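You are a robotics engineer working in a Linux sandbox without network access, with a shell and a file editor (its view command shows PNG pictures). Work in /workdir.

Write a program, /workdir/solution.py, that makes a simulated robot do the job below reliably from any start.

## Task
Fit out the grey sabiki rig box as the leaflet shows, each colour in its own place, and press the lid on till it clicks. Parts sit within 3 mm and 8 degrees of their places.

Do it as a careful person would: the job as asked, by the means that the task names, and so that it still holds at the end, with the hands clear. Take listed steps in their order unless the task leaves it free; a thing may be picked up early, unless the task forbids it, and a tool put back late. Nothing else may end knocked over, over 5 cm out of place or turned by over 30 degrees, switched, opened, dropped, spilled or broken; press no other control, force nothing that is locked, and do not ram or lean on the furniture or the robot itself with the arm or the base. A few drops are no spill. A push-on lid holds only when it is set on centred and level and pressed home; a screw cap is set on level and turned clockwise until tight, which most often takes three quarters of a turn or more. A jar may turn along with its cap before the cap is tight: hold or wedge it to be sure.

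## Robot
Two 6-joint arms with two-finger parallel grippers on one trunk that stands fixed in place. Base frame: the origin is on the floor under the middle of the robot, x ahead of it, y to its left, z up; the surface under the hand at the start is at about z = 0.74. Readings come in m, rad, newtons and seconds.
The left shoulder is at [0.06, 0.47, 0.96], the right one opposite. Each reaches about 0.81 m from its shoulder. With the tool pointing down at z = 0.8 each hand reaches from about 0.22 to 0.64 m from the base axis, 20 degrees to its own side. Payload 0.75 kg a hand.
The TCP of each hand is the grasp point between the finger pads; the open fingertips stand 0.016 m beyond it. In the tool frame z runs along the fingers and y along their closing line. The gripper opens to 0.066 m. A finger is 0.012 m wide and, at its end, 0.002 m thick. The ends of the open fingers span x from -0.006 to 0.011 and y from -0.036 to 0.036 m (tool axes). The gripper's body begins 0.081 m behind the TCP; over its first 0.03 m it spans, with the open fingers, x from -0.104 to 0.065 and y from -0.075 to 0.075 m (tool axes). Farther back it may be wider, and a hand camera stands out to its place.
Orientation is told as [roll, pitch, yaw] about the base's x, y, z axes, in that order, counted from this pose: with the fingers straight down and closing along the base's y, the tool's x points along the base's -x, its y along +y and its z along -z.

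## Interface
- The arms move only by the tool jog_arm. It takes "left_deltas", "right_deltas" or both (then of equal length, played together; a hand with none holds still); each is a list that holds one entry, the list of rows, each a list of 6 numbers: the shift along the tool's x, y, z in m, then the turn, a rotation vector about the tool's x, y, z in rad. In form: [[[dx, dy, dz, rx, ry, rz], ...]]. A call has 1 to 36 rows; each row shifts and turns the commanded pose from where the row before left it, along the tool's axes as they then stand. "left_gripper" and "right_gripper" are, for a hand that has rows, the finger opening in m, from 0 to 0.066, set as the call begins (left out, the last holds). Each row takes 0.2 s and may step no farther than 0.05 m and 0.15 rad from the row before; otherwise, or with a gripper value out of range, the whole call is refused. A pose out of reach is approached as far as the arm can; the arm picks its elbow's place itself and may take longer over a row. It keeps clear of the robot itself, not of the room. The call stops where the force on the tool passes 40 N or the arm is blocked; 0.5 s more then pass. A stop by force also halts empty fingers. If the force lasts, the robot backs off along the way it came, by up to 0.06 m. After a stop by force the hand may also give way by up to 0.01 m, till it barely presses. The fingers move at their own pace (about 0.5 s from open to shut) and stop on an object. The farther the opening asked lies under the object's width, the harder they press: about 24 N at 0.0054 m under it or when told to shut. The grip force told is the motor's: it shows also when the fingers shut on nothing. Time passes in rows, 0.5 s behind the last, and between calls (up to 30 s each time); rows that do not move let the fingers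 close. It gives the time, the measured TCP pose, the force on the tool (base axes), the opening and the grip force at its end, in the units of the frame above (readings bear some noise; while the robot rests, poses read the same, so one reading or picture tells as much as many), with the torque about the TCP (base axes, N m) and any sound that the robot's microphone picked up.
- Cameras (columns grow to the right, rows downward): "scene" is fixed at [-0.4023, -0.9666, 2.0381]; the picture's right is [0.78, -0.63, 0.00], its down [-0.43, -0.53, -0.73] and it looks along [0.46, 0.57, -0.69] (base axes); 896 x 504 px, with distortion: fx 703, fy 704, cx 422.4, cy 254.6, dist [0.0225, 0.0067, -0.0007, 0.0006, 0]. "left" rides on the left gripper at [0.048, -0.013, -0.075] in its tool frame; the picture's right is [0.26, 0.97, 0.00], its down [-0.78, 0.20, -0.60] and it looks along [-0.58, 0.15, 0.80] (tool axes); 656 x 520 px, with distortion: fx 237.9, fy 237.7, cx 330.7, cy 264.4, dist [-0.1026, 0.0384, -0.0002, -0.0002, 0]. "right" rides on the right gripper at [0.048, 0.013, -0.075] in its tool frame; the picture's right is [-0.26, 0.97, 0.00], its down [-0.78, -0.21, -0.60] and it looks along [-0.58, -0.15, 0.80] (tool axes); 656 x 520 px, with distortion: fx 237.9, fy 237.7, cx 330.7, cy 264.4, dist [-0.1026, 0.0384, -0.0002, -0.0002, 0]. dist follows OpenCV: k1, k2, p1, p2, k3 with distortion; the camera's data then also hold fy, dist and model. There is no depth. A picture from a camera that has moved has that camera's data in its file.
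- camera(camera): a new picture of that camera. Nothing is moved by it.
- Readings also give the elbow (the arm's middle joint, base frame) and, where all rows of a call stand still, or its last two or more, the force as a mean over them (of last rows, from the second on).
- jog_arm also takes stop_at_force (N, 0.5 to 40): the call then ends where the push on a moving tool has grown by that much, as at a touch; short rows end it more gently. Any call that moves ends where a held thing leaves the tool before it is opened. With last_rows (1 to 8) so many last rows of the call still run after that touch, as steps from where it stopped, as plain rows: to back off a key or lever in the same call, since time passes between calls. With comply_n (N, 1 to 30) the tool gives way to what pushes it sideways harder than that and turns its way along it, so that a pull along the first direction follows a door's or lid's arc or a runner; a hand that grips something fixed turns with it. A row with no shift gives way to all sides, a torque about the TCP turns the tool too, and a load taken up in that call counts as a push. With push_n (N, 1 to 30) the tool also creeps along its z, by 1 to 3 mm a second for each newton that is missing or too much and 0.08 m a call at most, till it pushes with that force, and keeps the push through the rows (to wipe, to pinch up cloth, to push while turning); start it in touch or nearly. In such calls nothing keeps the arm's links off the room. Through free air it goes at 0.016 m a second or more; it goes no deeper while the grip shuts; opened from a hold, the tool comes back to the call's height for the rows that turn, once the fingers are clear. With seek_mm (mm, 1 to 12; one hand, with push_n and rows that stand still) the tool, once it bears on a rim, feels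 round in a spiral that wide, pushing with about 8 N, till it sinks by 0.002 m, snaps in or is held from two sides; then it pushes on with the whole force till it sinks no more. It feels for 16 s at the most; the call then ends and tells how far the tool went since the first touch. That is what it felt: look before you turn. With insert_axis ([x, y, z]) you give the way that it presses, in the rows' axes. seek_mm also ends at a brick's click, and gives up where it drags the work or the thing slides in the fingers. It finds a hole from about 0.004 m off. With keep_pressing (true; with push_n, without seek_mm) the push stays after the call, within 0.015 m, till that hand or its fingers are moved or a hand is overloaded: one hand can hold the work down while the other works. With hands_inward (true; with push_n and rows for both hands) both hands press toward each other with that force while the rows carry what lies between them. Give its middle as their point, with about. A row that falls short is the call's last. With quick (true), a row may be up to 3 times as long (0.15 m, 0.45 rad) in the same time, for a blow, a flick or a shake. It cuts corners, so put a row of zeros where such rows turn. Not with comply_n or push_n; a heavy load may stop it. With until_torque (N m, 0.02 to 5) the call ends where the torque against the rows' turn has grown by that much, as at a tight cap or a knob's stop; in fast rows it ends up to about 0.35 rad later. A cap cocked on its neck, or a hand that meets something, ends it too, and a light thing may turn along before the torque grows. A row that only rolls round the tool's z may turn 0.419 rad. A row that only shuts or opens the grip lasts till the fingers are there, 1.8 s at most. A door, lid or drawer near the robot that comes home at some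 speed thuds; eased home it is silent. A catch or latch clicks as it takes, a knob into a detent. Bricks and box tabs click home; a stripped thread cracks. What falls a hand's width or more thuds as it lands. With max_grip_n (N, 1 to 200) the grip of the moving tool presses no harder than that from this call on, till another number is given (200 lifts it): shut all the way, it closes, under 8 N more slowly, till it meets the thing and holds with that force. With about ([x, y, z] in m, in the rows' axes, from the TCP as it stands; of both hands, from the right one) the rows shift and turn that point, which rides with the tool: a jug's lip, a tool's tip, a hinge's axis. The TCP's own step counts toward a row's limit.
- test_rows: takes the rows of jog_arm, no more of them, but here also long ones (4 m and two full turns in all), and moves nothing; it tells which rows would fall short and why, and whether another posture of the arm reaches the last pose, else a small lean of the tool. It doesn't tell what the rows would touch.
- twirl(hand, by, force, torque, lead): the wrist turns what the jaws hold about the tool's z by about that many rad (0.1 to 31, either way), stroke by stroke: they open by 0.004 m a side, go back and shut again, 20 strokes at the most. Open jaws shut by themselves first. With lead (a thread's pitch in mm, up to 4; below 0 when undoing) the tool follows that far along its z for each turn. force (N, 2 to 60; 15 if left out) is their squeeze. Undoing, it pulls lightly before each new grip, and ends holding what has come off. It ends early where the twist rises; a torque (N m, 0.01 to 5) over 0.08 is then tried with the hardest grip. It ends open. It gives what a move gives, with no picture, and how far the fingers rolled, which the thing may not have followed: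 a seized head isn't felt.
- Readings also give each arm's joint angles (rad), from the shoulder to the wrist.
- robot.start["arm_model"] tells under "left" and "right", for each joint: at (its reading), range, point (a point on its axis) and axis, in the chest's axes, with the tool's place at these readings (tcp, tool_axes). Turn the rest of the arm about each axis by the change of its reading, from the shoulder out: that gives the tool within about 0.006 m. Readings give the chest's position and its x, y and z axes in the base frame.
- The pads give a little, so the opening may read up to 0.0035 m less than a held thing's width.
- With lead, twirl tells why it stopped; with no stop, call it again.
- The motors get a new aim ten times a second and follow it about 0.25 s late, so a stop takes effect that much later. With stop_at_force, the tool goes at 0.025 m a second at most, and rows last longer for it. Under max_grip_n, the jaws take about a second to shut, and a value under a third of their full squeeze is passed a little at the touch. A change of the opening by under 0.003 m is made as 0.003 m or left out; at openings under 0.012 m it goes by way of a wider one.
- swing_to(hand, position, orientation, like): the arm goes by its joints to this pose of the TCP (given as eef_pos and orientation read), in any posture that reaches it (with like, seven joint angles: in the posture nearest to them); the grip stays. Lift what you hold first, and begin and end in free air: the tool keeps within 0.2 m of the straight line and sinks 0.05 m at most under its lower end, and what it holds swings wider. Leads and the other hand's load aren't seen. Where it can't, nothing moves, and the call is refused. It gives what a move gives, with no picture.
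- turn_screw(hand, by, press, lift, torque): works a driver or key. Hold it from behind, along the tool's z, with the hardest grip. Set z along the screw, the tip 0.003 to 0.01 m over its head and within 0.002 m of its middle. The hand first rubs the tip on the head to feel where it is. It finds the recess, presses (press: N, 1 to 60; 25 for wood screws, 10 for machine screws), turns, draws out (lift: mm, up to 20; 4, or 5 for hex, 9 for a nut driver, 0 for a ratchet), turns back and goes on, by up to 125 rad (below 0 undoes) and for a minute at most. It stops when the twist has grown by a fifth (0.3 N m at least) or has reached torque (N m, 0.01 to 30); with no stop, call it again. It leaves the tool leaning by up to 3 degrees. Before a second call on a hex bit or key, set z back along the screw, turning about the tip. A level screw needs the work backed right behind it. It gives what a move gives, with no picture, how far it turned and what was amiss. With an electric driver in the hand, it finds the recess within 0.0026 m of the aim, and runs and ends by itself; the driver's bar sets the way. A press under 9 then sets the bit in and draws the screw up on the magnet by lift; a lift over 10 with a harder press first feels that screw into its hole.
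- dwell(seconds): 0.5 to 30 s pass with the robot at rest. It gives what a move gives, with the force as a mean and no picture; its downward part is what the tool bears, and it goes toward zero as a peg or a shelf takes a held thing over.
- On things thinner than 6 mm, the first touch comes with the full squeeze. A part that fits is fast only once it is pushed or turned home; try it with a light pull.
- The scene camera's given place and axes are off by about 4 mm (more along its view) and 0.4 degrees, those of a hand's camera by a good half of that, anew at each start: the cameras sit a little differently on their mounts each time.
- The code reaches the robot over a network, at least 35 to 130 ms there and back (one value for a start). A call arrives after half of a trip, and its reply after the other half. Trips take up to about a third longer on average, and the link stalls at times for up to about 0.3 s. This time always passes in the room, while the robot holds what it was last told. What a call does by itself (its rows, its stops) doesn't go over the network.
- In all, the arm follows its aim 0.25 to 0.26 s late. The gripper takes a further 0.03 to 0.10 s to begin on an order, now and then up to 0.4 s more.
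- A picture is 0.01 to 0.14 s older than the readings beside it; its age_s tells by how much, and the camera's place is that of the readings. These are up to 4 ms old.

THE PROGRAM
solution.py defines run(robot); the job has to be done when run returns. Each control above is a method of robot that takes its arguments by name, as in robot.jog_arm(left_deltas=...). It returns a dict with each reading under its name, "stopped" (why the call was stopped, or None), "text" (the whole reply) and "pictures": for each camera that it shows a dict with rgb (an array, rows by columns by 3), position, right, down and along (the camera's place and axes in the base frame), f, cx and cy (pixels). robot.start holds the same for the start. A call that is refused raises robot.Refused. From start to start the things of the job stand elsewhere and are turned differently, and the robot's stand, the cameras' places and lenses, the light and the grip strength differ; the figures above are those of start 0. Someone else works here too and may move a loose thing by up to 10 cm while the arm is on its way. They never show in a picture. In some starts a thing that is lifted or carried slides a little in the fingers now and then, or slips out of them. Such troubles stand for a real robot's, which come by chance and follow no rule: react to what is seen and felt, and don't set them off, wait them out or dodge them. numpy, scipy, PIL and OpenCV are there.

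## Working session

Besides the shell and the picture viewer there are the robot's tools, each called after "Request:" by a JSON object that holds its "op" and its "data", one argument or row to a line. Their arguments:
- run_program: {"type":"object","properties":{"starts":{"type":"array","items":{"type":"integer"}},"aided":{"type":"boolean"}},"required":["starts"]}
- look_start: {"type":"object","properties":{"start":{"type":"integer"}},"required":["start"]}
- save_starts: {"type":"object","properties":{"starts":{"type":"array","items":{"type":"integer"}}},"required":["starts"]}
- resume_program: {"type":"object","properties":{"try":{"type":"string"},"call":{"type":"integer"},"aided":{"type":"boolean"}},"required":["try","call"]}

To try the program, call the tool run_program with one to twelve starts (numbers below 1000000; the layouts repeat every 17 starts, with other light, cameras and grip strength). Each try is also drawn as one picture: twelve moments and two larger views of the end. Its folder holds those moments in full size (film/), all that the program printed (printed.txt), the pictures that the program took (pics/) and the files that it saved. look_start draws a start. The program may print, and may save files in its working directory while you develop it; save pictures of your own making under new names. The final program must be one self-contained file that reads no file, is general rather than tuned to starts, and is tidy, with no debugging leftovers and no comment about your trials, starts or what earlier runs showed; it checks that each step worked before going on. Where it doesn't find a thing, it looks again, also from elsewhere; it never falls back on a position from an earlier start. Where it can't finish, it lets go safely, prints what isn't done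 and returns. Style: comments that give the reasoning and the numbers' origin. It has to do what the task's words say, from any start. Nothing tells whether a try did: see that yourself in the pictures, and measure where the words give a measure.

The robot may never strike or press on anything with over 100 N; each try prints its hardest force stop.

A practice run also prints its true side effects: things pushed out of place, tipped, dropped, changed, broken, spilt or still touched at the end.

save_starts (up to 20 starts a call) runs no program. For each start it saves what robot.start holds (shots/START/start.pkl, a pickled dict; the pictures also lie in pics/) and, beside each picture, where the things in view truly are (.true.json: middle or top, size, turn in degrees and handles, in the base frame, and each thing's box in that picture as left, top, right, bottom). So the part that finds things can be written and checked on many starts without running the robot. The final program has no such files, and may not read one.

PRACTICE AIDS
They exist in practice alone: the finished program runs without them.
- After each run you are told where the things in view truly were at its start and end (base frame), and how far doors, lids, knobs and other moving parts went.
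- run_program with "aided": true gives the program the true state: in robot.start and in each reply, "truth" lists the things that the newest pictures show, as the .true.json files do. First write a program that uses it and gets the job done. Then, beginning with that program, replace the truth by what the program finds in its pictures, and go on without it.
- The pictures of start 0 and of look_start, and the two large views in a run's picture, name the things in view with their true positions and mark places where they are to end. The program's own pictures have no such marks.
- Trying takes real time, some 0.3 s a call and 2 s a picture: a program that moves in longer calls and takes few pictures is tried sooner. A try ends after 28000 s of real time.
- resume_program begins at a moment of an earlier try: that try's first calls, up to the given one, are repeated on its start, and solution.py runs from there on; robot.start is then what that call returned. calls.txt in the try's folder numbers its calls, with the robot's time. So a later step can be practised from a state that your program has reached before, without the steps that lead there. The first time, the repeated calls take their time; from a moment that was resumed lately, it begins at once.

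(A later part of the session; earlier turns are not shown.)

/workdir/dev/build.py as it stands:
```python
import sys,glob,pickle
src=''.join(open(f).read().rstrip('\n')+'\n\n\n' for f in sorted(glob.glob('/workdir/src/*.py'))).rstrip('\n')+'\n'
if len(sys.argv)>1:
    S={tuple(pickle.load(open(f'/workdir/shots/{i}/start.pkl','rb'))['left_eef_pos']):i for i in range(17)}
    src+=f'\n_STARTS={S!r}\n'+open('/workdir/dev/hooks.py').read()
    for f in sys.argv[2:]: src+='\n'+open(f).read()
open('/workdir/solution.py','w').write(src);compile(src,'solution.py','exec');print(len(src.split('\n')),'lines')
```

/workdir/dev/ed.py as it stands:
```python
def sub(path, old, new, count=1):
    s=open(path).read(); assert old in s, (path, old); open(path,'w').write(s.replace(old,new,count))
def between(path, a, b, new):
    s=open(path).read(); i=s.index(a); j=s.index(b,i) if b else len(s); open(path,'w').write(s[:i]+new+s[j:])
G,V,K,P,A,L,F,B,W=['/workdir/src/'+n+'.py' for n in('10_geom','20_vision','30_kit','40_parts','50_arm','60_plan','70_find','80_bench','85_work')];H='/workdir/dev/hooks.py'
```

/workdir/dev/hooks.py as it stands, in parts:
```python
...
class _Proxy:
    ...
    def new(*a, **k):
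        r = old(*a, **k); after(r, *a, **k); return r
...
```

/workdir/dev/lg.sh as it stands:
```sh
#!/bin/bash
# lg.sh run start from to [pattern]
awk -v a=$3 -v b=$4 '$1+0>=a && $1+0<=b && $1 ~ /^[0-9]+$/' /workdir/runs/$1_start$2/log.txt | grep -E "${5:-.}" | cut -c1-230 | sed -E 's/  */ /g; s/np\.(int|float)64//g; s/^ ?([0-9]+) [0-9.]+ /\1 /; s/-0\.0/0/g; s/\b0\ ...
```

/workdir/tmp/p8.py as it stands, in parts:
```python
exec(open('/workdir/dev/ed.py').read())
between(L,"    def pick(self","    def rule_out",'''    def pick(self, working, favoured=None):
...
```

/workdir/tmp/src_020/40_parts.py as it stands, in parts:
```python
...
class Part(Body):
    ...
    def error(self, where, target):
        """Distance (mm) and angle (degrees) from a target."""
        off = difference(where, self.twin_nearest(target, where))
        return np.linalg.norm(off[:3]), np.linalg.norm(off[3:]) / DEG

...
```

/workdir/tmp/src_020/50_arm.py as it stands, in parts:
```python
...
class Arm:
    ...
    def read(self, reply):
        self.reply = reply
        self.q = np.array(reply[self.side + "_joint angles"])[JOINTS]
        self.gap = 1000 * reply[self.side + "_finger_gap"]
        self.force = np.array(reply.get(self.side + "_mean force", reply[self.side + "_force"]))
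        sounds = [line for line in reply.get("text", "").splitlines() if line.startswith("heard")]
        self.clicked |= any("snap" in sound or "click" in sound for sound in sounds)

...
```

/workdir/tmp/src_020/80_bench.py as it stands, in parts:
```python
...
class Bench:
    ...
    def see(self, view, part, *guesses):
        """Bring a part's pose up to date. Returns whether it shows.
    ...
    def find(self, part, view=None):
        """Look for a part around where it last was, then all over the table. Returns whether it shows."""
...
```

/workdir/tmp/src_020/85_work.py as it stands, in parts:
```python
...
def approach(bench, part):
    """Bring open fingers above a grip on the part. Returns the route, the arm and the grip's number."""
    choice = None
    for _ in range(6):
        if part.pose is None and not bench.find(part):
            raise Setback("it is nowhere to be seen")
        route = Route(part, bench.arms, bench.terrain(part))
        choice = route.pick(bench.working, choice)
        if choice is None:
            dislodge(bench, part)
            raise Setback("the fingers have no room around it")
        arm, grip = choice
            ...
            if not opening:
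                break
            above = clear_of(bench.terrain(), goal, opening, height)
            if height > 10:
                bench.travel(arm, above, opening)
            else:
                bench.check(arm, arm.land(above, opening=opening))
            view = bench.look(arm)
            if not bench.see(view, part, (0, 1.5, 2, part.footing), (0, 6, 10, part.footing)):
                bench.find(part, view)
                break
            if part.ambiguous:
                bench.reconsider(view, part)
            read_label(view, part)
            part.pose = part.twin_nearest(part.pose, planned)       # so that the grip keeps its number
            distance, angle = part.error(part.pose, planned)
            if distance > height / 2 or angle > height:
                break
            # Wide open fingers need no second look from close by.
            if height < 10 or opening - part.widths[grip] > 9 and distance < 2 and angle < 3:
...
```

```bash
cd /workdir && cat > tmp/p9.py <<'E'
exec(open('/workdir/dev/ed.py').read())
sub(W,'''    choice = None
    for _ in range(6):''','''    choice, vouched = None, False
    for _ in range(6):''')
sub(W,'''            if not bench.see(view, part, (0, 1.5, 2, part.footing), (0, 6, 10, part.footing)):
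                bench.find(part, view)
                break
''','''            if not bench.see(view, part, (0, 1.5, 2, part.footing), (0, 6, 10, part.footing)) and not vouched:
                # It has been moved, or it just hardly shows in the hand's shadow: views from around it tell which.
                vouched = bench.find(part, view) and np.less(part.error(part.pose, planned), (2, 3)).all()
                break
''')
E
python3 tmp/p9.py && python3 dev/build.py dev dev/e6.py && cat dev/dr.sh
```

```text
2502 lines
# dr.sh run start part lines
grep -E "DROP|TRUE|examine|PRINT| pick" runs/$1_start$2/log.txt | sed -n "/DROP $3/,/RESULT $3/p" | grep -v slipped | sed -E "s/hunch.*//; s/$3//; s/ +/ /g; s/^ *([0-9]+) [0-9.]+/\1/" | cut -c1-130 | head -${4:-5}
```

Request:
{"op": "run_program", "data": {
  "starts": [1,2,6,7,11,12,15,3,4,9],
  "aided": true
}}

```text
start 1: the program ran to its end; ended at 736 s after 301 calls; force stops 0; side effects: none; picture: runs/021_start1/film.png
truly, at the start (base frame, m): sinker rack middle [0.34, 0.135, 0.773], turned -90.0 degrees; thinnest pencil sinker middle [0.325, 0.29, 0.783], turned -90.0 degrees; thin pencil sinker middle [0.325, 0.37, 0.783], turned -90.0 degrees; thick pencil sinker middle [0.325, 0.25, 0.783], turned -90.0 degrees; thickest pencil sinker middle [0.325, 0.33, 0.783], turned -90.0 degrees; long divider middle [0.56, -0.19, 0.774], turned -90.0 degrees; short divider middle [0.34, 0.04, 0.775], turned -90.0 degrees; short divider middle [0.34, -0.005, 0.775], turned -90.0 degrees; green bead tube middle [0.318, -0.162, 0.781], turned -38.0 degrees; pink bead tube middle [0.372, -0.164, 0.781], turned -87.0 degrees; snap carton middle [0.567, -0.044, 0.782], turned -113.0 degrees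; red rig winder middle [0.465, 0.279, 0.784], turned 0.0 degrees; orange rig winder middle [0.465, 0.381, 0.784], turned 0.0 degrees; yellow rig winder middle [0.465, 0.211, 0.784], turned 0.0 degrees; green rig winder middle [0.465, 0.347, 0.784], turned 0.0 degrees; teal rig winder middle [0.465, 0.415, 0.784], turned 0.0 degrees
truly, at the end (base frame, m): sinker rack middle [0.448, 0.117, 0.777], turned -89.0 degrees; thinnest pencil sinker middle [0.448, 0.152, 0.792], turned 143.0 degrees; thin pencil sinker middle [0.325, 0.37, 0.783], turned -90.0 degrees; thick pencil sinker middle [0.448, 0.108, 0.792], turned -93.0 degrees; thickest pencil sinker middle [0.325, 0.33, 0.783], turned -90.0 degrees; long divider middle [0.56, -0.19, 0.774], turned -90.0 degrees; short divider middle [0.34, 0.04, 0.775], turned -90.0 degrees; short divider middle [0.34, -0.005, 0.775], turned -90.0 degrees; green bead tube middle [0.318, -0.162, 0.781], turned -38.0 degrees; pink bead tube middle [0.372, -0.164, 0.781], turned -87.0 degrees; snap carton middle [0.448, -0.031, 0.786], turned -90.0 degrees; red rig winder middle [0.465, 0.279, 0.785], turned 0.0 degrees; orange rig winder middle [0.465, 0.381, 0.785], turned 0.0 degrees; yellow rig winder middle [0.465, 0.211, 0.785], turned 0.0 degrees; green rig winder middle [0.465, 0.347, 0.785], turned 0.0 degrees; teal rig winder middle [0.465, 0.415, 0.785], turned 0.0 degrees
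sinker rack: it slipped out of the fingers
14 mm sinker: it slipped out of the fingers
10 mm sinker: it slipped out of the fingers
10 mm sinker: the fingers have no room around it
snap carton: it slipped out of the fingers

start 2: the program ran to its end; ended at 465 s after 179 calls; force stops 0; side effects: none; picture: runs/021_start2/film.png
truly, at the start (base frame, m): sinker rack middle [0.328, 0.04, 0.773], turned -24.0 degrees; thinnest pencil sinker middle [0.325, 0.24, 0.783], turned -90.0 degrees; thin pencil sinker middle [0.325, 0.32, 0.783], turned -90.0 degrees; thick pencil sinker middle [0.325, 0.2, 0.783], turned -90.0 degrees; thickest pencil sinker middle [0.325, 0.28, 0.783], turned -90.0 degrees; long divider middle [0.56, -0.24, 0.774], turned -90.0 degrees; short divider middle [0.34, -0.01, 0.775], turned -90.0 degrees; short divider middle [0.34, -0.055, 0.775], turned -90.0 degrees; green bead tube middle [0.32, -0.171, 0.781], turned 0.0 degrees; pink bead tube middle [0.573, 0.06, 0.781], turned 85.0 degrees; snap carton middle [0.368, -0.157, 0.782], turned 12.0 degrees; red rig winder middle [0.465, 0.229, 0.784], turned 0.0 degrees; orange rig winder middle [0.465, 0.331, 0.784], turned 0.0 degrees; yellow rig winder middle [0.465, 0.161, 0.784], turned 0.0 degrees; green rig winder middle [0.465, 0.297, 0.784], turned 0.0 degrees; teal rig winder middle [0.465, 0.365, 0.784], turned 0.0 degrees
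truly, at the end (base frame, m): sinker rack middle [0.448, 0.067, 0.777], turned -90.0 degrees; thinnest pencil sinker middle [0.448, 0.101, 0.792], turned 9.0 degrees; thin pencil sinker middle [0.325, 0.32, 0.783], turned -90.0 degrees; thick pencil sinker middle [0.325, 0.2, 0.783], turned -90.0 degrees; thickest pencil sinker middle [0.448, 0.035, 0.792], turned -75.0 degrees; long divider middle [0.56, -0.24, 0.774], turned -90.0 degrees; short divider middle [0.34, -0.01, 0.775], turned -90.0 degrees; short divider middle [0.34, -0.055, 0.775], turned -90.0 degrees; green bead tube middle [0.32, -0.171, 0.781], turned 0.0 degrees; pink bead tube middle [0.573, 0.06, 0.781], turned 85.0 degrees; snap carton middle [0.447, -0.081, 0.786], turned -90.0 degrees; red rig winder middle [0.465, 0.229, 0.785], turned -180.0 degrees; orange rig winder middle [0.465, 0.331, 0.785], turned -180.0 degrees; yellow rig winder middle [0.465, 0.161, 0.785], turned -180.0 degrees; green rig winder middle [0.465, 0.297, 0.785], turned -180.0 degrees; teal rig winder middle [0.465, 0.365, 0.785], turned -180.0 degrees
sinker rack: it slipped out of the fingers
16 mm sinker: it slipped out of the fingers
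10 mm sinker: it slipped out of the fingers
10 mm sinker: the fingers have no room around it
snap carton: it slipped out of the fingers

start 6: the program ran to its end; ended at 544 s after 192 calls; force stops 0; side effects: none; picture: runs/021_start6/film.png
truly, at the start (base frame, m): sinker rack middle [0.351, 0.075, 0.773], turned -95.0 degrees; thinnest pencil sinker middle [0.325, 0.24, 0.783], turned -90.0 degrees; thin pencil sinker middle [0.325, 0.32, 0.783], turned -90.0 degrees; thick pencil sinker middle [0.325, 0.2, 0.783], turned -90.0 degrees; thickest pencil sinker middle [0.325, 0.28, 0.783], turned -90.0 degrees; long divider middle [0.56, -0.24, 0.774], turned -90.0 degrees; short divider middle [0.34, -0.01, 0.775], turned -90.0 degrees; short divider middle [0.34, -0.055, 0.775], turned -90.0 degrees; green bead tube middle [0.606, -0.225, 0.763], turned 88.0 degrees; pink bead tube middle [0.358, -0.081, 0.781], turned 178.0 degrees; snap carton middle [0.368, -0.203, 0.782], turned -64.0 degrees; red rig winder middle [0.465, 0.229, 0.784], turned 0.0 degrees; orange rig winder middle [0.465, 0.331, 0.784], turned 0.0 degrees; yellow rig winder middle [0.465, 0.161, 0.784], turned 0.0 degrees; green rig winder middle [0.465, 0.297, 0.784], turned 0.0 degrees; teal rig winder middle [0.465, 0.365, 0.784], turned 0.0 degrees
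truly, at the end (base frame, m): sinker rack middle [0.448, 0.068, 0.777], turned -90.0 degrees; thinnest pencil sinker middle [0.447, 0.103, 0.792], turned 34.0 degrees; thin pencil sinker middle [0.325, 0.32, 0.783], turned -90.0 degrees; thick pencil sinker middle [0.447, 0.059, 0.792], turned -84.0 degrees; thickest pencil sinker middle [0.325, 0.28, 0.783], turned -90.0 degrees; long divider middle [0.56, -0.24, 0.774], turned -90.0 degrees; short divider middle [0.34, -0.01, 0.775], turned -90.0 degrees; short divider middle [0.34, -0.055, 0.775], turned -90.0 degrees; green bead tube middle [0.606, -0.225, 0.763], turned 88.0 degrees; pink bead tube middle [0.358, -0.081, 0.781], turned 178.0 degrees; snap carton middle [0.448, -0.08, 0.786], turned 91.0 degrees; red rig winder middle [0.465, 0.229, 0.785], turned 0.0 degrees; orange rig winder middle [0.465, 0.331, 0.785], turned 0.0 degrees; yellow rig winder middle [0.465, 0.161, 0.785], turned 0.0 degrees; green rig winder middle [0.465, 0.297, 0.785], turned 0.0 degrees; teal rig winder middle [0.465, 0.365, 0.785], turned 0.0 degrees
sinker rack: it slipped out of the fingers
14 mm sinker: it slipped out of the fingers
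10 mm sinker: it slipped out of the fingers
snap carton: it slipped out of the fingers

start 7: the program ran to its end; ended at 1138 s after 401 calls; force stops 0; side effects: rb thickest on the floor; picture: runs/021_start7/film.png
truly, at the start (base frame, m): sinker rack middle [0.388, 0.02, 0.773], turned 92.0 degrees; thinnest pencil sinker middle [0.325, 0.24, 0.783], turned -90.0 degrees; thin pencil sinker middle [0.325, 0.32, 0.783], turned -90.0 degrees; thick pencil sinker middle [0.325, 0.2, 0.783], turned -90.0 degrees; thickest pencil sinker middle [0.325, 0.28, 0.783], turned -90.0 degrees; long divider middle [0.56, -0.24, 0.774], turned -90.0 degrees; short divider middle [0.34, -0.01, 0.775], turned -90.0 degrees; short divider middle [0.34, -0.055, 0.775], turned -90.0 degrees; green bead tube middle [0.317, -0.097, 0.781], turned -87.0 degrees; pink bead tube middle [0.357, -0.115, 0.781], turned -143.0 degrees; snap carton middle [0.351, -0.248, 0.782], turned -155.0 degrees; red rig winder middle [0.465, 0.229, 0.784], turned 0.0 degrees; orange rig winder middle [0.465, 0.331, 0.784], turned 0.0 degrees; yellow rig winder middle [0.465, 0.161, 0.784], turned 0.0 degrees; green rig winder middle [0.465, 0.297, 0.784], turned 0.0 degrees; teal rig winder middle [0.465, 0.365, 0.784], turned 0.0 degrees
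truly, at the end (base frame, m): sinker rack middle [0.448, 0.068, 0.777], turned -90.0 degrees; thinnest pencil sinker middle [0.325, 0.24, 0.783], turned -90.0 degrees; thin pencil sinker middle [0.277, 0.366, 0.746], turned 180.0 degrees; thick pencil sinker middle [0.325, 0.2, 0.783], turned -90.0 degrees; thickest pencil sinker middle [0.151, 0.257, 0.008], turned 173.0 degrees; long divider middle [0.56, -0.24, 0.774], turned -90.0 degrees; short divider middle [0.34, -0.01, 0.775], turned -90.0 degrees; short divider middle [0.34, -0.055, 0.775], turned -90.0 degrees; green bead tube middle [0.317, -0.097, 0.781], turned -87.0 degrees; pink bead tube middle [0.357, -0.115, 0.781], turned -143.0 degrees; snap carton middle [0.447, -0.081, 0.786], turned 90.0 degrees; red rig winder middle [0.465, 0.229, 0.785], turned 0.0 degrees; orange rig winder middle [0.465, 0.331, 0.785], turned 0.0 degrees; yellow rig winder middle [0.465, 0.161, 0.785], turned 0.0 degrees; green rig winder middle [0.465, 0.297, 0.785], turned 0.0 degrees; teal rig winder middle [0.465, 0.365, 0.785], turned 0.0 degrees
sinker rack: it slipped out of the fingers
16 mm sinker: it slipped out of the fingers
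16 mm sinker: it is out of reach
16 mm sinker: it is nowhere to be seen
16 mm sinker: the fingers have no room around it
12 mm sinker: it slipped out of the fingers
12 mm sinker: the pose is out of reach
12 mm sinker: the fingers have no room around it
12 mm sinker: the fingers have no room around it
12 mm sinker: the fingers have no room around it
snap carton: it slipped out of the fingers

start 11: the program ran to its end; ended at 471 s after 187 calls; force stops 0; side effects: none; picture: runs/021_start11/film.png
truly, at the start (base frame, m): sinker rack middle [0.319, 0.053, 0.773], turned 6.0 degrees; thinnest pencil sinker middle [0.325, 0.24, 0.783], turned -90.0 degrees; thin pencil sinker middle [0.325, 0.32, 0.783], turned -90.0 degrees; thick pencil sinker middle [0.325, 0.2, 0.783], turned -90.0 degrees; thickest pencil sinker middle [0.325, 0.28, 0.783], turned -90.0 degrees; long divider middle [0.56, -0.24, 0.774], turned -90.0 degrees; short divider middle [0.34, -0.01, 0.775], turned -90.0 degrees; short divider middle [0.34, -0.055, 0.775], turned -90.0 degrees; green bead tube middle [0.335, -0.19, 0.781], turned -90.0 degrees; pink bead tube middle [0.352, -0.087, 0.781], turned -23.0 degrees; snap carton middle [0.352, -0.253, 0.782], turned -58.0 degrees; red rig winder middle [0.465, 0.229, 0.784], turned 0.0 degrees; orange rig winder middle [0.465, 0.331, 0.784], turned 0.0 degrees; yellow rig winder middle [0.465, 0.161, 0.784], turned 0.0 degrees; green rig winder middle [0.465, 0.297, 0.784], turned 0.0 degrees; teal rig winder middle [0.465, 0.365, 0.784], turned 0.0 degrees
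truly, at the end (base frame, m): sinker rack middle [0.448, 0.067, 0.777], turned -90.0 degrees; thinnest pencil sinker middle [0.325, 0.24, 0.783], turned -90.0 degrees; thin pencil sinker middle [0.448, 0.08, 0.792], turned 159.0 degrees; thick pencil sinker middle [0.448, 0.058, 0.792], turned -85.0 degrees; thickest pencil sinker middle [0.325, 0.28, 0.783], turned -90.0 degrees; long divider middle [0.56, -0.24, 0.774], turned -90.0 degrees; short divider middle [0.34, -0.01, 0.775], turned -90.0 degrees; short divider middle [0.34, -0.055, 0.775], turned -90.0 degrees; green bead tube middle [0.335, -0.19, 0.781], turned -90.0 degrees; pink bead tube middle [0.352, -0.087, 0.781], turned -23.0 degrees; snap carton middle [0.447, -0.08, 0.786], turned 90.0 degrees; red rig winder middle [0.465, 0.229, 0.785], turned -180.0 degrees; orange rig winder middle [0.465, 0.331, 0.785], turned -180.0 degrees; yellow rig winder middle [0.465, 0.161, 0.785], turned -180.0 degrees; green rig winder middle [0.465, 0.297, 0.785], turned -180.0 degrees; teal rig winder middle [0.465, 0.365, 0.785], turned -180.0 degrees
sinker rack: it slipped out of the fingers
sinker rack: it slipped out of the fingers
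14 mm sinker: it slipped out of the fingers
12 mm sinker: it slipped out of the fingers
snap carton: it slipped out of the fingers

start 12: the program ran to its end; ended at 1065 s after 339 calls; force stops 0; side effects: none; picture: runs/021_start12/film.png
truly, at the start (base frame, m): sinker rack middle [0.381, 0.059, 0.773], turned -68.0 degrees; thinnest pencil sinker middle [0.325, 0.24, 0.783], turned -90.0 degrees; thin pencil sinker middle [0.325, 0.32, 0.783], turned -90.0 degrees; thick pencil sinker middle [0.325, 0.2, 0.783], turned -90.0 degrees; thickest pencil sinker middle [0.325, 0.28, 0.783], turned -90.0 degrees; long divider middle [0.56, -0.24, 0.774], turned -90.0 degrees; short divider middle [0.34, -0.01, 0.775], turned -90.0 degrees; short divider middle [0.34, -0.055, 0.775], turned -90.0 degrees; green bead tube middle [0.353, -0.224, 0.781], turned 72.0 degrees; pink bead tube middle [0.372, -0.124, 0.781], turned -136.0 degrees; snap carton middle [0.567, -0.047, 0.782], turned -13.0 degrees; red rig winder middle [0.465, 0.229, 0.784], turned 0.0 degrees; orange rig winder middle [0.465, 0.331, 0.784], turned 0.0 degrees; yellow rig winder middle [0.465, 0.161, 0.784], turned 0.0 degrees; green rig winder middle [0.465, 0.297, 0.784], turned 0.0 degrees; teal rig winder middle [0.465, 0.365, 0.784], turned 0.0 degrees
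truly, at the end (base frame, m): sinker rack middle [0.447, 0.068, 0.777], turned -89.0 degrees; thinnest pencil sinker middle [0.325, 0.24, 0.783], turned -90.0 degrees; thin pencil sinker middle [0.325, 0.32, 0.783], turned -90.0 degrees; thick pencil sinker middle [0.447, 0.059, 0.792], turned -94.0 degrees; thickest pencil sinker middle [0.16, 0.107, 0.054], turned 117.0 degrees; long divider middle [0.56, -0.24, 0.774], turned -90.0 degrees; short divider middle [0.34, -0.01, 0.775], turned -90.0 degrees; short divider middle [0.34, -0.055, 0.775], turned -90.0 degrees; green bead tube middle [0.353, -0.224, 0.781], turned 72.0 degrees; pink bead tube middle [0.372, -0.124, 0.781], turned -136.0 degrees; snap carton middle [0.646, -0.084, 0.753], turned -28.0 degrees; red rig winder middle [0.465, 0.229, 0.785], turned 0.0 degrees; orange rig winder middle [0.465, 0.331, 0.785], turned 0.0 degrees; yellow rig winder middle [0.465, 0.161, 0.785], turned 1.0 degrees; green rig winder middle [0.465, 0.297, 0.785], turned 0.0 degrees; teal rig winder middle [0.465, 0.365, 0.785], turned 0.0 degrees
sinker rack: it slipped out of the fingers
sinker rack: the fingers have no room around it
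sinker rack: the fingers have no room around it
sinker rack: the fingers have no room around it
16 mm sinker: it slipped out of the fingers
16 mm sinker: the fingers shut to 14.9 mm on 38.0 mm
16 mm sinker: the fingers have no room around it
16 mm sinker: the fingers have no room around it
16 mm sinker: the fingers have no room around it
14 mm sinker: it slipped out of the fingers
snap carton: it slipped out of the fingers
snap carton: the pose is out of reach
snap carton: it is nowhere to be seen
snap carton: it is nowhere to be seen

start 15: the program ran to its end; ended at 1117 s after 381 calls; force stops 0; side effects: rb thin on the floor; picture: runs/021_start15/film.png
truly, at the start (base frame, m): sinker rack middle [0.39, 0.135, 0.773], turned -90.0 degrees; thinnest pencil sinker middle [0.375, 0.29, 0.783], turned -90.0 degrees; thin pencil sinker middle [0.375, 0.37, 0.783], turned -90.0 degrees; thick pencil sinker middle [0.375, 0.25, 0.783], turned -90.0 degrees; thickest pencil sinker middle [0.375, 0.33, 0.783], turned -90.0 degrees; long divider middle [0.61, -0.19, 0.774], turned -90.0 degrees; short divider middle [0.39, 0.04, 0.775], turned -90.0 degrees; short divider middle [0.39, -0.005, 0.775], turned -90.0 degrees; green bead tube middle [0.419, -0.093, 0.781], turned -19.0 degrees; pink bead tube middle [0.447, 0.073, 0.781], turned 91.0 degrees; snap carton middle [0.418, -0.145, 0.782], turned -167.0 degrees; red rig winder middle [0.515, 0.279, 0.784], turned 0.0 degrees; orange rig winder middle [0.515, 0.381, 0.784], turned 0.0 degrees; yellow rig winder middle [0.515, 0.211, 0.784], turned 0.0 degrees; green rig winder middle [0.515, 0.347, 0.784], turned 0.0 degrees; teal rig winder middle [0.515, 0.415, 0.784], turned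 0.0 degrees
truly, at the end (base frame, m): sinker rack middle [0.498, 0.118, 0.777], turned -90.0 degrees; thinnest pencil sinker middle [0.498, 0.152, 0.792], turned -102.0 degrees; thin pencil sinker middle [0.206, 0.189, 0.006], turned 154.0 degrees; thick pencil sinker middle [0.375, 0.25, 0.783], turned -90.0 degrees; thickest pencil sinker middle [0.375, 0.33, 0.783], turned -90.0 degrees; long divider middle [0.61, -0.19, 0.774], turned -90.0 degrees; short divider middle [0.39, 0.04, 0.775], turned -90.0 degrees; short divider middle [0.39, -0.005, 0.775], turned -90.0 degrees; green bead tube middle [0.427, -0.083, 0.781], turned 92.0 degrees; pink bead tube middle [0.395, 0.075, 0.769], turned 80.0 degrees; snap carton middle [0.463, -0.131, 0.772], turned 68.0 degrees; red rig winder middle [0.515, 0.279, 0.785], turned 0.0 degrees; orange rig winder middle [0.515, 0.381, 0.785], turned 0.0 degrees; yellow rig winder middle [0.515, 0.211, 0.785], turned 0.0 degrees; green rig winder middle [0.515, 0.347, 0.785], turned 0.0 degrees; teal rig winder middle [0.515, 0.415, 0.785], turned 0.0 degrees
sinker rack: it slipped out of the fingers
12 mm sinker: it slipped out of the fingers
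12 mm sinker: the fingers have no room around it
12 mm sinker: it is nowhere to be seen
12 mm sinker: it is nowhere to be seen
10 mm sinker: it slipped out of the fingers
snap carton: it slipped out of the fingers
snap carton: the fingers have no room around it
snap carton: it is nowhere to be seen
snap carton: it is nowhere to be seen

start 3: the program ran to its end; ended at 447 s after 175 calls; force stops 0; side effects: none; picture: runs/021_start3/film.png
truly, at the start (base frame, m): sinker rack middle [0.318, 0.052, 0.773], turned 171.0 degrees; thinnest pencil sinker middle [0.325, 0.24, 0.783], turned -90.0 degrees; thin pencil sinker middle [0.325, 0.32, 0.783], turned -90.0 degrees; thick pencil sinker middle [0.325, 0.2, 0.783], turned -90.0 degrees; thickest pencil sinker middle [0.325, 0.28, 0.783], turned -90.0 degrees; long divider middle [0.56, -0.24, 0.774], turned -90.0 degrees; short divider middle [0.34, -0.01, 0.775], turned -90.0 degrees; short divider middle [0.34, -0.055, 0.775], turned -90.0 degrees; green bead tube middle [0.615, -0.215, 0.751], turned 71.0 degrees; pink bead tube middle [0.388, -0.086, 0.781], turned 53.0 degrees; snap carton middle [0.33, -0.114, 0.782], turned -69.0 degrees; red rig winder middle [0.465, 0.229, 0.784], turned 0.0 degrees; orange rig winder middle [0.465, 0.331, 0.784], turned 0.0 degrees; yellow rig winder middle [0.465, 0.161, 0.784], turned 0.0 degrees; green rig winder middle [0.465, 0.297, 0.784], turned 0.0 degrees; teal rig winder middle [0.465, 0.365, 0.784], turned 0.0 degrees
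truly, at the end (base frame, m): sinker rack middle [0.448, 0.068, 0.777], turned -90.0 degrees; thinnest pencil sinker middle [0.325, 0.24, 0.783], turned -90.0 degrees; thin pencil sinker middle [0.325, 0.32, 0.783], turned -90.0 degrees; thick pencil sinker middle [0.448, 0.059, 0.792], turned 11.0 degrees; thickest pencil sinker middle [0.448, 0.037, 0.792], turned -88.0 degrees; long divider middle [0.56, -0.24, 0.774], turned -90.0 degrees; short divider middle [0.34, -0.01, 0.775], turned -90.0 degrees; short divider middle [0.34, -0.055, 0.775], turned -90.0 degrees; pink bead tube middle [0.388, -0.086, 0.781], turned 54.0 degrees; snap carton middle [0.447, -0.08, 0.786], turned 90.0 degrees; red rig winder middle [0.465, 0.229, 0.785], turned -180.0 degrees; orange rig winder middle [0.465, 0.331, 0.785], turned -180.0 degrees; yellow rig winder middle [0.465, 0.161, 0.785], turned -180.0 degrees; green rig winder middle [0.465, 0.297, 0.785], turned -180.0 degrees; teal rig winder middle [0.465, 0.365, 0.785], turned -180.0 degrees; blue rig winder middle [0.465, 0.195, 0.785], turned -180.0 degrees
sinker rack: it slipped out of the fingers
16 mm sinker: it slipped out of the fingers
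14 mm sinker: it slipped out of the fingers
snap carton: it slipped out of the fingers

start 4: the program ran to its end; ended at 906 s after 343 calls; force stops 0; side effects: none; picture: runs/021_start4/film.png
truly, at the start (base frame, m): sinker rack middle [0.327, 0.063, 0.773], turned -177.0 degrees; thinnest pencil sinker middle [0.325, 0.24, 0.783], turned -90.0 degrees; thin pencil sinker middle [0.325, 0.32, 0.783], turned -90.0 degrees; thick pencil sinker middle [0.325, 0.2, 0.783], turned -90.0 degrees; thickest pencil sinker middle [0.325, 0.28, 0.783], turned -90.0 degrees; long divider middle [0.56, -0.24, 0.774], turned -90.0 degrees; short divider middle [0.34, -0.01, 0.775], turned -90.0 degrees; short divider middle [0.34, -0.055, 0.775], turned -90.0 degrees; green bead tube middle [0.611, -0.258, 0.763], turned -140.0 degrees; pink bead tube middle [0.61, -0.077, 0.751], turned -72.0 degrees; snap carton middle [0.316, -0.241, 0.782], turned -24.0 degrees; red rig winder middle [0.465, 0.229, 0.784], turned 0.0 degrees; orange rig winder middle [0.465, 0.331, 0.784], turned 0.0 degrees; yellow rig winder middle [0.465, 0.161, 0.784], turned 0.0 degrees; green rig winder middle [0.465, 0.297, 0.784], turned 0.0 degrees; teal rig winder middle [0.465, 0.365, 0.784], turned 0.0 degrees
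truly, at the end (base frame, m): sinker rack middle [0.448, 0.067, 0.777], turned -90.0 degrees; thinnest pencil sinker middle [0.421, 0.143, 0.763], turned -123.0 degrees; thin pencil sinker middle [0.325, 0.32, 0.783], turned -90.0 degrees; thick pencil sinker middle [0.325, 0.2, 0.783], turned -90.0 degrees; thickest pencil sinker middle [0.448, 0.035, 0.792], turned 172.0 degrees; long divider middle [0.56, -0.24, 0.774], turned -90.0 degrees; short divider middle [0.34, -0.01, 0.775], turned -90.0 degrees; short divider middle [0.34, -0.055, 0.775], turned -90.0 degrees; green bead tube middle [0.611, -0.258, 0.763], turned -140.0 degrees; pink bead tube middle [0.61, -0.077, 0.751], turned -72.0 degrees; snap carton middle [0.448, -0.081, 0.786], turned 90.0 degrees; red rig winder middle [0.465, 0.229, 0.785], turned -180.0 degrees; orange rig winder middle [0.465, 0.331, 0.785], turned -180.0 degrees; yellow rig winder middle [0.465, 0.161, 0.785], turned -179.0 degrees; green rig winder middle [0.465, 0.297, 0.785], turned -180.0 degrees; teal rig winder middle [0.465, 0.365, 0.785], turned -180.0 degrees
sinker rack: it slipped out of the fingers
16 mm sinker: it slipped out of the fingers
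10 mm sinker: it slipped out of the fingers
10 mm sinker: the fingers have no room around it
10 mm sinker: the fingers have no room around it
10 mm sinker: the fingers shut to 0.0 mm on 10.0 mm
10 mm sinker: the fingers have no room around it
snap carton: it slipped out of the fingers

start 9: the program ran to its end; ended at 599 s after 234 calls; force stops 0; side effects: none; picture: runs/021_start9/film.png
truly, at the start (base frame, m): sinker rack middle [0.38, 0.062, 0.773], turned -78.0 degrees; thinnest pencil sinker middle [0.325, 0.24, 0.783], turned -90.0 degrees; thin pencil sinker middle [0.325, 0.32, 0.783], turned -90.0 degrees; thick pencil sinker middle [0.325, 0.2, 0.783], turned -90.0 degrees; thickest pencil sinker middle [0.325, 0.28, 0.783], turned -90.0 degrees; long divider middle [0.56, -0.24, 0.774], turned -90.0 degrees; short divider middle [0.34, -0.01, 0.775], turned -90.0 degrees; short divider middle [0.34, -0.055, 0.775], turned -90.0 degrees; green bead tube middle [0.35, -0.153, 0.781], turned 69.0 degrees; pink bead tube middle [0.376, -0.22, 0.781], turned 177.0 degrees; snap carton middle [0.385, -0.03, 0.782], turned -2.0 degrees; red rig winder middle [0.465, 0.229, 0.784], turned 0.0 degrees; orange rig winder middle [0.465, 0.331, 0.784], turned 0.0 degrees; yellow rig winder middle [0.465, 0.161, 0.784], turned 0.0 degrees; green rig winder middle [0.465, 0.297, 0.784], turned 0.0 degrees; teal rig winder middle [0.465, 0.365, 0.784], turned 0.0 degrees
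truly, at the end (base frame, m): sinker rack middle [0.447, 0.067, 0.777], turned -89.0 degrees; thinnest pencil sinker middle [0.446, 0.102, 0.792], turned -88.0 degrees; thin pencil sinker middle [0.447, 0.08, 0.792], turned -89.0 degrees; thick pencil sinker middle [0.325, 0.2, 0.783], turned -90.0 degrees; thickest pencil sinker middle [0.325, 0.28, 0.783], turned -90.0 degrees; long divider middle [0.56, -0.24, 0.774], turned -90.0 degrees; short divider middle [0.34, -0.01, 0.775], turned -90.0 degrees; short divider middle [0.34, -0.055, 0.775], turned -90.0 degrees; green bead tube middle [0.35, -0.153, 0.781], turned 69.0 degrees; pink bead tube middle [0.376, -0.22, 0.781], turned 177.0 degrees; snap carton middle [0.45, -0.081, 0.786], turned -88.0 degrees; red rig winder middle [0.465, 0.229, 0.785], turned 0.0 degrees; orange rig winder middle [0.465, 0.331, 0.785], turned 0.0 degrees; yellow rig winder middle [0.465, 0.161, 0.785], turned 0.0 degrees; green rig winder middle [0.465, 0.297, 0.785], turned 0.0 degrees; teal rig winder middle [0.465, 0.365, 0.785], turned 0.0 degrees
sinker rack: it slipped out of the fingers
12 mm sinker: it slipped out of the fingers
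10 mm sinker: it slipped out of the fingers
snap carton: it slipped out of the fingers
```

```bash
cd /workdir; for a in "7 16.mm.sinker" "7 12.mm.sinker" "12 16.mm.sinker" "12 snap.carton" "15 12.mm.sinker" "15 snap.carton" "4 10.mm.sinker"; do echo "== $a"; sh dev/dr.sh 021 $a 16; done
```

```text
== 7 16.mm.sinker
63 DROP row 22 of 30 from [-32. 26. 78.]
64 TRUE thickest pencil sinker at [-329. 247. -750.] tilt 90 yaw 173.0
78 examine 0.34/0.64 [-32.9 41.6 51.6] z[-0.04 -0.33 0.94] x[-0.52 -0.8 -0.3 ] (4, 1.5) 
78 examine 0.35/0.64 [-34.3 42.5 53.3] z[-0.09 -0.28 0.96] x[0.99 0.03 0.11] (4, 1.5) 
86 examine 0.25/0.47 [-28.7 116.1 29.4] z[ 0.61 -0.39 0.69] x[0.53 0.85 0. ] (4, 1.5) 
96 examine 0.07/0.16 [-148.3 263.9 24.5] z[-0.01 -0.03 1. ] x[ 1. -0.06 0.01] (2, 0.15) 
112 examine 0.19/0.22 [ 84. 125.8 8. ] z[ 0.01 -1. -0. ] x[ 1. 0.01 -0. ] (0.3, 0.1) 
116 examine 0.82/1.03 [132.4 11.1 -10. ] z[-0.06 -1. -0. ] x[ 1. -0.06 0. ] (0.3, 0.1) 
116 pick None
116 PRINT : it is out of reach
124 examine 0.44/0.51 [ 9.2 80. 22.3] z[-1. -0.01 0.01] x[ 0.01 -1. -0. ] (4, 1.5) 
124 examine 0.00/0.00 [132.4 11.1 -10. ] z[-0.06 -1. -0. ] x[ 1. -0.06 0. ] (4, 1.5) 
132 examine 0.28/0.37 [19.9 88.1 23.9] z[ 0.19 -0.14 0.97] x[ 0.98 -0. -0.19] (4, 1.5) 
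146 examine 0.53/0.66 [30. 60.2 2.6] z[ 1. -0.02 -0.04] x[0.02 1. 0. ] (4, 1.5) 
154 examine 0.25/0.53 [-37.9 119.1 23.7] z[-0.2 -0.19 0.96] x[-0.98 0.06 -0.19] (4, 1.5) 
164 examine 0.19/0.22 [ 83.5 123.2 8. ] z[ 0.01 -1. -0. ] x[1. 0.01 0. ] (0.3, 0.1) 
== 7 12.mm.sinker
239 DROP row 11 of 34 from [-137. 277. 95.]
240 TRUE thin pencil sinker at [-218. 307. -12.] tilt 90 yaw -85.0
254 examine 0.25/0.69 [-210.3 304. -12. ] z[ 0.99 0.13 -0. ] x[-0.13 0.99 -0. ] (0.3, 0.1) 
254 examine 0.18/0.56 [-157.8 263.5 30.4] z[-0.02 -0.37 0.93] x[0.96 0.25 0.12] (4, 1.5) 
262 examine 0.21/0.58 [-41.8 120.9 15.8] z[-0.58 -0.04 0.81] x[-0.12 -0.99 -0.13] (4, 1.5) 
266 examine 0.77/1.09 [129.8 8.7 -12. ] z[-0.06 -1. -0. ] x[ 1. -0.06 0. ] (0.3, 0.1) 
266 pick None
269 PRINT : the pose is out of reach
279 examine 0.34/0.30 [ -9.4 -122. 8.2] z[-1. -0.02 0.04] x[ 0.02 -1. -0. ] (4, 1.5) 
279 examine 0.00/0.00 [129.8 8.7 -12. ] z[-0.06 -1. -0. ] x[ 1. -0.06 0. ] (4, 1.5) 
294 examine 0.36/0.97 [-219.6 310.4 -10.2] z[-1. -0.08 -0.03] x[ 0.08 -1. -0.01] (4, 1.5) 
302 examine 0.24/0.58 [-34. 120.8 19.7] z[ 0.12 0.57 -0.81] x[ 0.82 -0.51 -0.24] (4, 1.5) 
312 examine 0.20/0.24 [ 89.2 129.3 6. ] z[ 0.01 -1. -0. ] x[1. 0.01 0. ] (0.3, 0.1) 
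324 examine 0.45/0.74 [-23.2 374.4 2. ] z[0.99 0.02 0.1 ] x[-0.02 1. 0. ] (4, 1.5) 
324 pick None
327 PRINT : the fingers have no room around it
== 12 16.mm.sinker
105 DROP row 12 of 30 from [-98. 159. 74.]
106 TRUE thickest pencil sinker at [-57. 163. 8.] tilt 90 yaw 177.0
120 examine 0.60/1.38 [-56.8 163.2 8. ] z[-0.05 -1. 0. ] x[ 1. -0.05 0. ] (0.3, 0.1) 
120 pick ('left', 2376, 38.0, 0)
130 examine 0.58/1.36 [-56.8 163.3 8. ] z[-0.05 -1. 0. ] x[ 1. -0.05 0. ] (0.3, 0.1) 
130 pick ('left', 2376, 38.0, 0)
139 PRINT : the fingers shut to 14.9 mm on 38.0 mm
146 examine 0.50/1.20 [-56.1 165.1 20.5] z[ 0.02 -0.04 -1. ] x[-0.01 -1. 0.04] (4, 1.5) 
146 pick ('left', 156, 16.0, 0)
151 pick ('left', 149, 16.0, 0)
154 pick None
154 PRINT : the fingers have no room around it
166 examine 0.24/0.50 [-38.8 118.2 26.4] z[-0.21 -0.74 0.64] x[ 0.96 -0.28 0. ] (4, 1.5) 
166 examine 0.26/0.58 [-36.2 120.6 22.6] z[ 0.23 0.21 -0.95] x[0.9 0.33 0.29] (4, 1.5) 
174 examine 0.08/0.17 [-149. 262.8 24.5] z[0.01 0.01 1. ] x[ 1. 0.04 -0.01] (2, 0.15) 
179 examine 0.33/0.81 [151.2 -78.1 -10. ] z[-0.14 -0.99 -0. ] x[ 0.99 -0.14 0. ] (0.3, 0.1) 
== 12 snap.carton
274 DROP row 8 of 61 from [ 88. -73. 104.]
275 TRUE at [138. -77. -5.] tilt 90 yaw -9.0
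275 pick ('right', 282, 26.5, 0)
288 examine 0.57/1.16 [137.7 -78.7 -4.6] z[ 0.98 -0.17 -0. ] x[0.17 0.98 0. ] (0.3, 0.1) 
288 pick None
291 PRINT : the pose is out of reach
296 examine 0.00/0.00 [137.7 -78.7 -4.6] z[ 0.98 -0.17 -0. ] x[0.17 0.98 0. ] (4, 1.5) 
315 PRINT : it is nowhere to be seen
318 examine 0.00/0.00 [137.7 -78.7 -4.6] z[ 0.98 -0.17 -0. ] x[0.17 0.98 0. ] (4, 1.5) 
337 PRINT : it is nowhere to be seen
338 RESULT False TRUE snap carton at [166. -94. -5.] tilt 90 yaw -28.0
== 15 12.mm.sinker
108 DROP row 8 of 29 from [-130. 261. 75.]
109 TRUE thin pencil sinker at [-324. 129. -752.] tilt 90 yaw 154.0
123 examine 0.11/0.21 [-156.2 313.5 24.5] z[-0. -0.01 1. ] x[ 1. -0.01 0. ] (2, 0.15) 
123 examine 0.12/0.33 [-149.9 309.1 30.3] z[ 0.22 -0.07 0.97] x[ 0.76 -0.62 -0.22] (4, 1.5) 
131 examine 0.00/0.25 [-51.7 270.2 -5.7] z[-0.02 0.99 0.11] x[-1. -0.02 0. ] (4, 1.5) 
139 examine 0.55/0.88 [-27.2 374.1 0.9] z[-1. -0.01 -0.05] x[ 0.01 -1. 0. ] (4, 1.5) 
149 examine 0.14/0.38 [-134.9 16.7 21.5] z[0. 0. 1.] x[ 1. 0. -0.] (0.3, 0.1) 
157 examine 0.32/0.44 [25.1 62.8 25.7] z[-0.16 0.05 0.99] x[ 0.99 -0.01 0.16] (4, 1.5) 
164 pick None
164 PRINT : the fingers have no room around it
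171 examine 0.19/0.44 [-34.6 372.8 22.3] z[-0.07 -0.06 1. ] x[ 0.99 -0.13 0.06] (4, 1.5) 
171 examine 0.59/0.65 [-28. 373.7 0.2] z[-1. 0. 0.01] x[-0. -1. -0.] (4, 1.5) 
179 examine 0.15/0.36 [ -9.8 375. 21.5] z[-0. 0. 1.] x[1. 0. 0.] (0.3, 0.1) 
189 examine 0.43/0.58 [-66.5 30.2 54.2] z[ 0.03 -1. -0.07] x[ 1. 0.03 -0.01] (4, 1.5) 
199 examine 0.16/0.40 [-137.9 16.8 21.5] z[-0. 0. 1.] x[1. 0.01 0. ] (0.3, 0.1) 
211 examine 0.28/0.35 [-71.4 -0.4 55. ] z[ 0.12 0.97 -0.21] x[-0.99 0.13 -0.01] (4, 1.5) 
== 15 snap.carton
302 DROP row 18 of 36 from [ -64. -138. 96.]
303 TRUE at [-105. -180. 14.] tilt 90 yaw 72.0
317 examine 0.70/1.19 [-104.8 -180.4 14.7] z[-0.95 0.31 -0. ] x[-0. -0.01 -1. ] (4, 1.5) 
317 pick None
320 PRINT : the fingers have no room around it
326 examine 0.17/0.44 [ -89.7 -188.8 52. ] z[ 0.81 -0.45 0.37] x[ 0.4 -0.04 -0.92] (4, 1.5) 
326 examine 0.15/0.05 [-106.2 -180.5 13.3] z[ 0.99 -0.16 0.01] x[ 0.01 -0.01 -1. ] (4, 1.5) 
336 examine 0.15/0.48 [ -85. -174.4 63.9] z[-0.71 0.38 -0.59] x[-0.69 -0.54 0.48] (4, 1.5) 
349 PRINT : it is nowhere to be seen
356 examine 0.16/0.52 [ -83.4 -176.1 57.9] z[ 0.68 -0.43 0.6 ] x[0.39 0.9 0.2 ] (4, 1.5) 
356 examine 0.17/0.50 [ -85.7 -175. 61.4] z[ 0.6 -0.43 0.67] x[ 0.78 0.49 -0.39] (4, 1.5) 
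366 examine 0.17/0.46 [ -80.6 -177.6 61.9] z[ 0.65 -0.44 0.61] x[0.4 0.89 0.22] (4, 1.5) 
379 PRINT : it is nowhere to be seen
380 RESULT False TRUE snap carton at [ -67. -191. 14.] tilt 90 yaw 68.0
== 4 10.mm.sinker
136 DROP row 14 of 25 from [-47. 111. 67.]
137 TRUE thinnest pencil sinker at [-59. 133. 5.] tilt 90 yaw -123.0
151 examine 0.47/1.17 [-59. 133. 5.] z[ 0.84 -0.55 -0. ] x[0.55 0.84 0. ] (0.3, 0.1) 
151 pick None
151 PRINT : the fingers have no room around it
157 examine 0.44/0.92 [-58.9 132.9 5. ] z[ 0.84 -0.54 -0. ] x[0.54 0.84 0. ] (0.3, 0.1) 
157 examine 0.43/0.92 [-58.9 133. 4.7] z[ 0.84 -0.54 -0.01] x[ 0.54 0.84 -0.01] (4, 1.5) 
165 examine 0.42/0.91 [-64.1 136.2 4.8] z[-0.84 0.54 -0. ] x[-0.54 -0.84 -0. ] (4, 1.5) 
174 examine 0.16/0.40 [-143.6 -54.9 15.8] z[-0.77 -0.28 0.57] x[ 0.35 -0.94 0. ] (4, 1.5) 
180 examine 0.36/0.58 [ 89. -250.4 30. ] z[-0.62 0.68 0.39] x[-0.74 -0.67 -0. ] (4, 1.5) 
191 examine 0.48/0.78 [-29.7 373.9 0.4] z[-1. 0.03 0.04] x[-0.03 -1. 0. ] (4, 1.5) 
200 examine 0.34/0.71 [132.3 -99.9 6.7] z[ 0.07 0.99 -0.07] x[-1. 0.07 0. ] (4, 1.5) 
200 pick None
200 PRINT : the fingers have no room around it
207 examine 0.44/0.66 [-59. 133. 4.6] z[ 0.84 -0.54 -0.03] x[0.54 0.84 0. ] (4, 1.5) 
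207 examine 0.47/0.68 [-58.9 133. 4.5] z[ 0.84 -0.54 -0.03] x[0.54 0.84 0. ] (4, 1.5) 
```

```bash
cd /workdir && python3 dev/show.py 021 7 114,252 1 2>&1 | tail -1; cp tmp/a.png tmp/b.png; python3 dev/show.py 021 12 144,149 1 2>&1 | tail -1; python3 -c "
from PIL import Image
a,b=Image.open('tmp/a.png'),Image.open('tmp/b.png');c=Image.new('RGB',(a.width,a.height*2));c.paste(b,(0,0));c.paste(a,(0,a.height));c.save('tmp/a.png')"; ./dev/lg.sh 021 12 120 158 "see|pick|look|PRINT|fingers" | cut -c1-170
```

```text
120 look l score 0.61 news (0.1 0.4 -0.5 | 0.1 0 -0.1) off (0.4 0.3 -1.2 | 0.1 0 0)
120 pick 16 mm sinker ('left', 2376, 38.0, 0)
123 look l score 0.62 news (0.2 -0.4 0.2 | 0 -0.1 0.1) off (0.7 0.1 0.4 | 0.1 -0.3 -0.2)
123 see 16 mm sinker False 0.29/50 0.31/41 moved (0 0 0 | 0 0 0) at [-56.8 163.2 8. ] (0.3, 0.1)
126 look l score 0.63 news (0.2 -0.1 0.4 | -0.1 0 0.1) off (0.2 -0.5 0.3 | -0.4 0 0.3)
128 look l score 0.65 news (-0.6 -0.2 -0.1 | 0.1 0.1 -0.1) off (-0.2 0.6 -0.4 | 0.3 0 -0.2)
130 look l score 0.62 news (0.1 0.2 -0.1 | 0.1 -0.1 -0.1) off (-0.3 -0.8 -1.1 | -0.3 0.1 0.2)
130 pick 16 mm sinker ('left', 2376, 38.0, 0)
133 look l score 0.62 news (0.4 -0.3 0.2 | 0 -0.1 0.1) off (0.4 0.5 -0.4 | 0.1 -0.3 -0.1)
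133 see 16 mm sinker False 0.30/50 0.30/50 moved (0 0 0 | 0 0 0) at [-56.8 163.3 8. ] (0.3, 0.1)
135 look l score 0.63 news (0.1 -0.1 -0.4 | 0.1 0 0) off (-0.3 0.7 -0.7 | 0.1 0.4 -0.3)
135 see 16 mm sinker True 0.35/52 0.35/52 moved (0.5 0.2 0 | 0 0 -0.4) at [-56.3 163.5 8. ] (0.3, 0.1)
137 fingers l 0 -> 14.9 N 33.7 {'max_grip_n': 200}
138 fingers l 42.0 -> 42.0 N 0 {}
139 PRINT 16 mm sinker: the fingers shut to 14.9 mm on 38.0 mm
142 look l score 0.63 news (0.1 0.1 0.4 | -0.1 0 0.1) off (-0.1 0.2 1.0 | -0.1 0 0.5)
144 look l score 0.64 news (0 0.4 -0.2 | 0.1 0 -0.1) off (-0.6 -0.3 -1.3 | 0.2 -0.1 -0.2)
146 look l score 0.61 news (-0.1 -0.3 0.2 | 0 -0.1 -0.1) off (-0.6 -1.0 0.2 | -0.2 0.1 0.1)
146 pick 16 mm sinker ('left', 156, 16.0, 0)
149 look l score 0.69 news (0.1 -0.1 0 | 0.2 -0.1 -0.1) off (0.6 -0.6 1.8 | 0.2 -0.2 -0.1)
149 see 16 mm sinker True 0.44/73 0.47/73 moved (0.4 -1.0 -2.6 | 3.8 2.2 0.1) at [-55.7 164.1 17.9] (4, 1.5)
151 look l score 0.68 news (-0.1 -0.2 0.2 | 0.1 0 0) off (2.5 -2.6 2.2 | -0.4 -0.5 -0.1)
151 see 16 mm sinker True 0.45/82 0.44/82 moved (0.5 0 -5.0 | -0.3 1.5 0.1) at [-55.3 164.1 12.8] (4, 1.5)
151 pick 16 mm sinker ('left', 149, 16.0, 0)
154 look l score 0.62 news (0.4 0.3 -0.3 | -0.1 0 0.1) off (-0.2 1.3 -0.5 | 0 0.1 0.2)
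154 see 16 mm sinker True 0.12/100 0.46/53 moved (9.3 -13.7 -0.2 | -0.6 0.9 -7.3) at [-46. 150.4 12.6] (4, 1.5)
154 pick 16 mm sinker None
154 PRINT 16 mm sinker: the fingers have no room around it
156 look l score 0.64 news (-0.1 0 0.3 | 0 0 0) off (-0.4 -0.1 0.8 | -0.2 0.1 0)
158 look l score 0.62 news (-0.5 -0.5 -0.2 | 0 0.1 0) off (-0.8 0.4 -0.2 | 0.3 -0.1 0)
```

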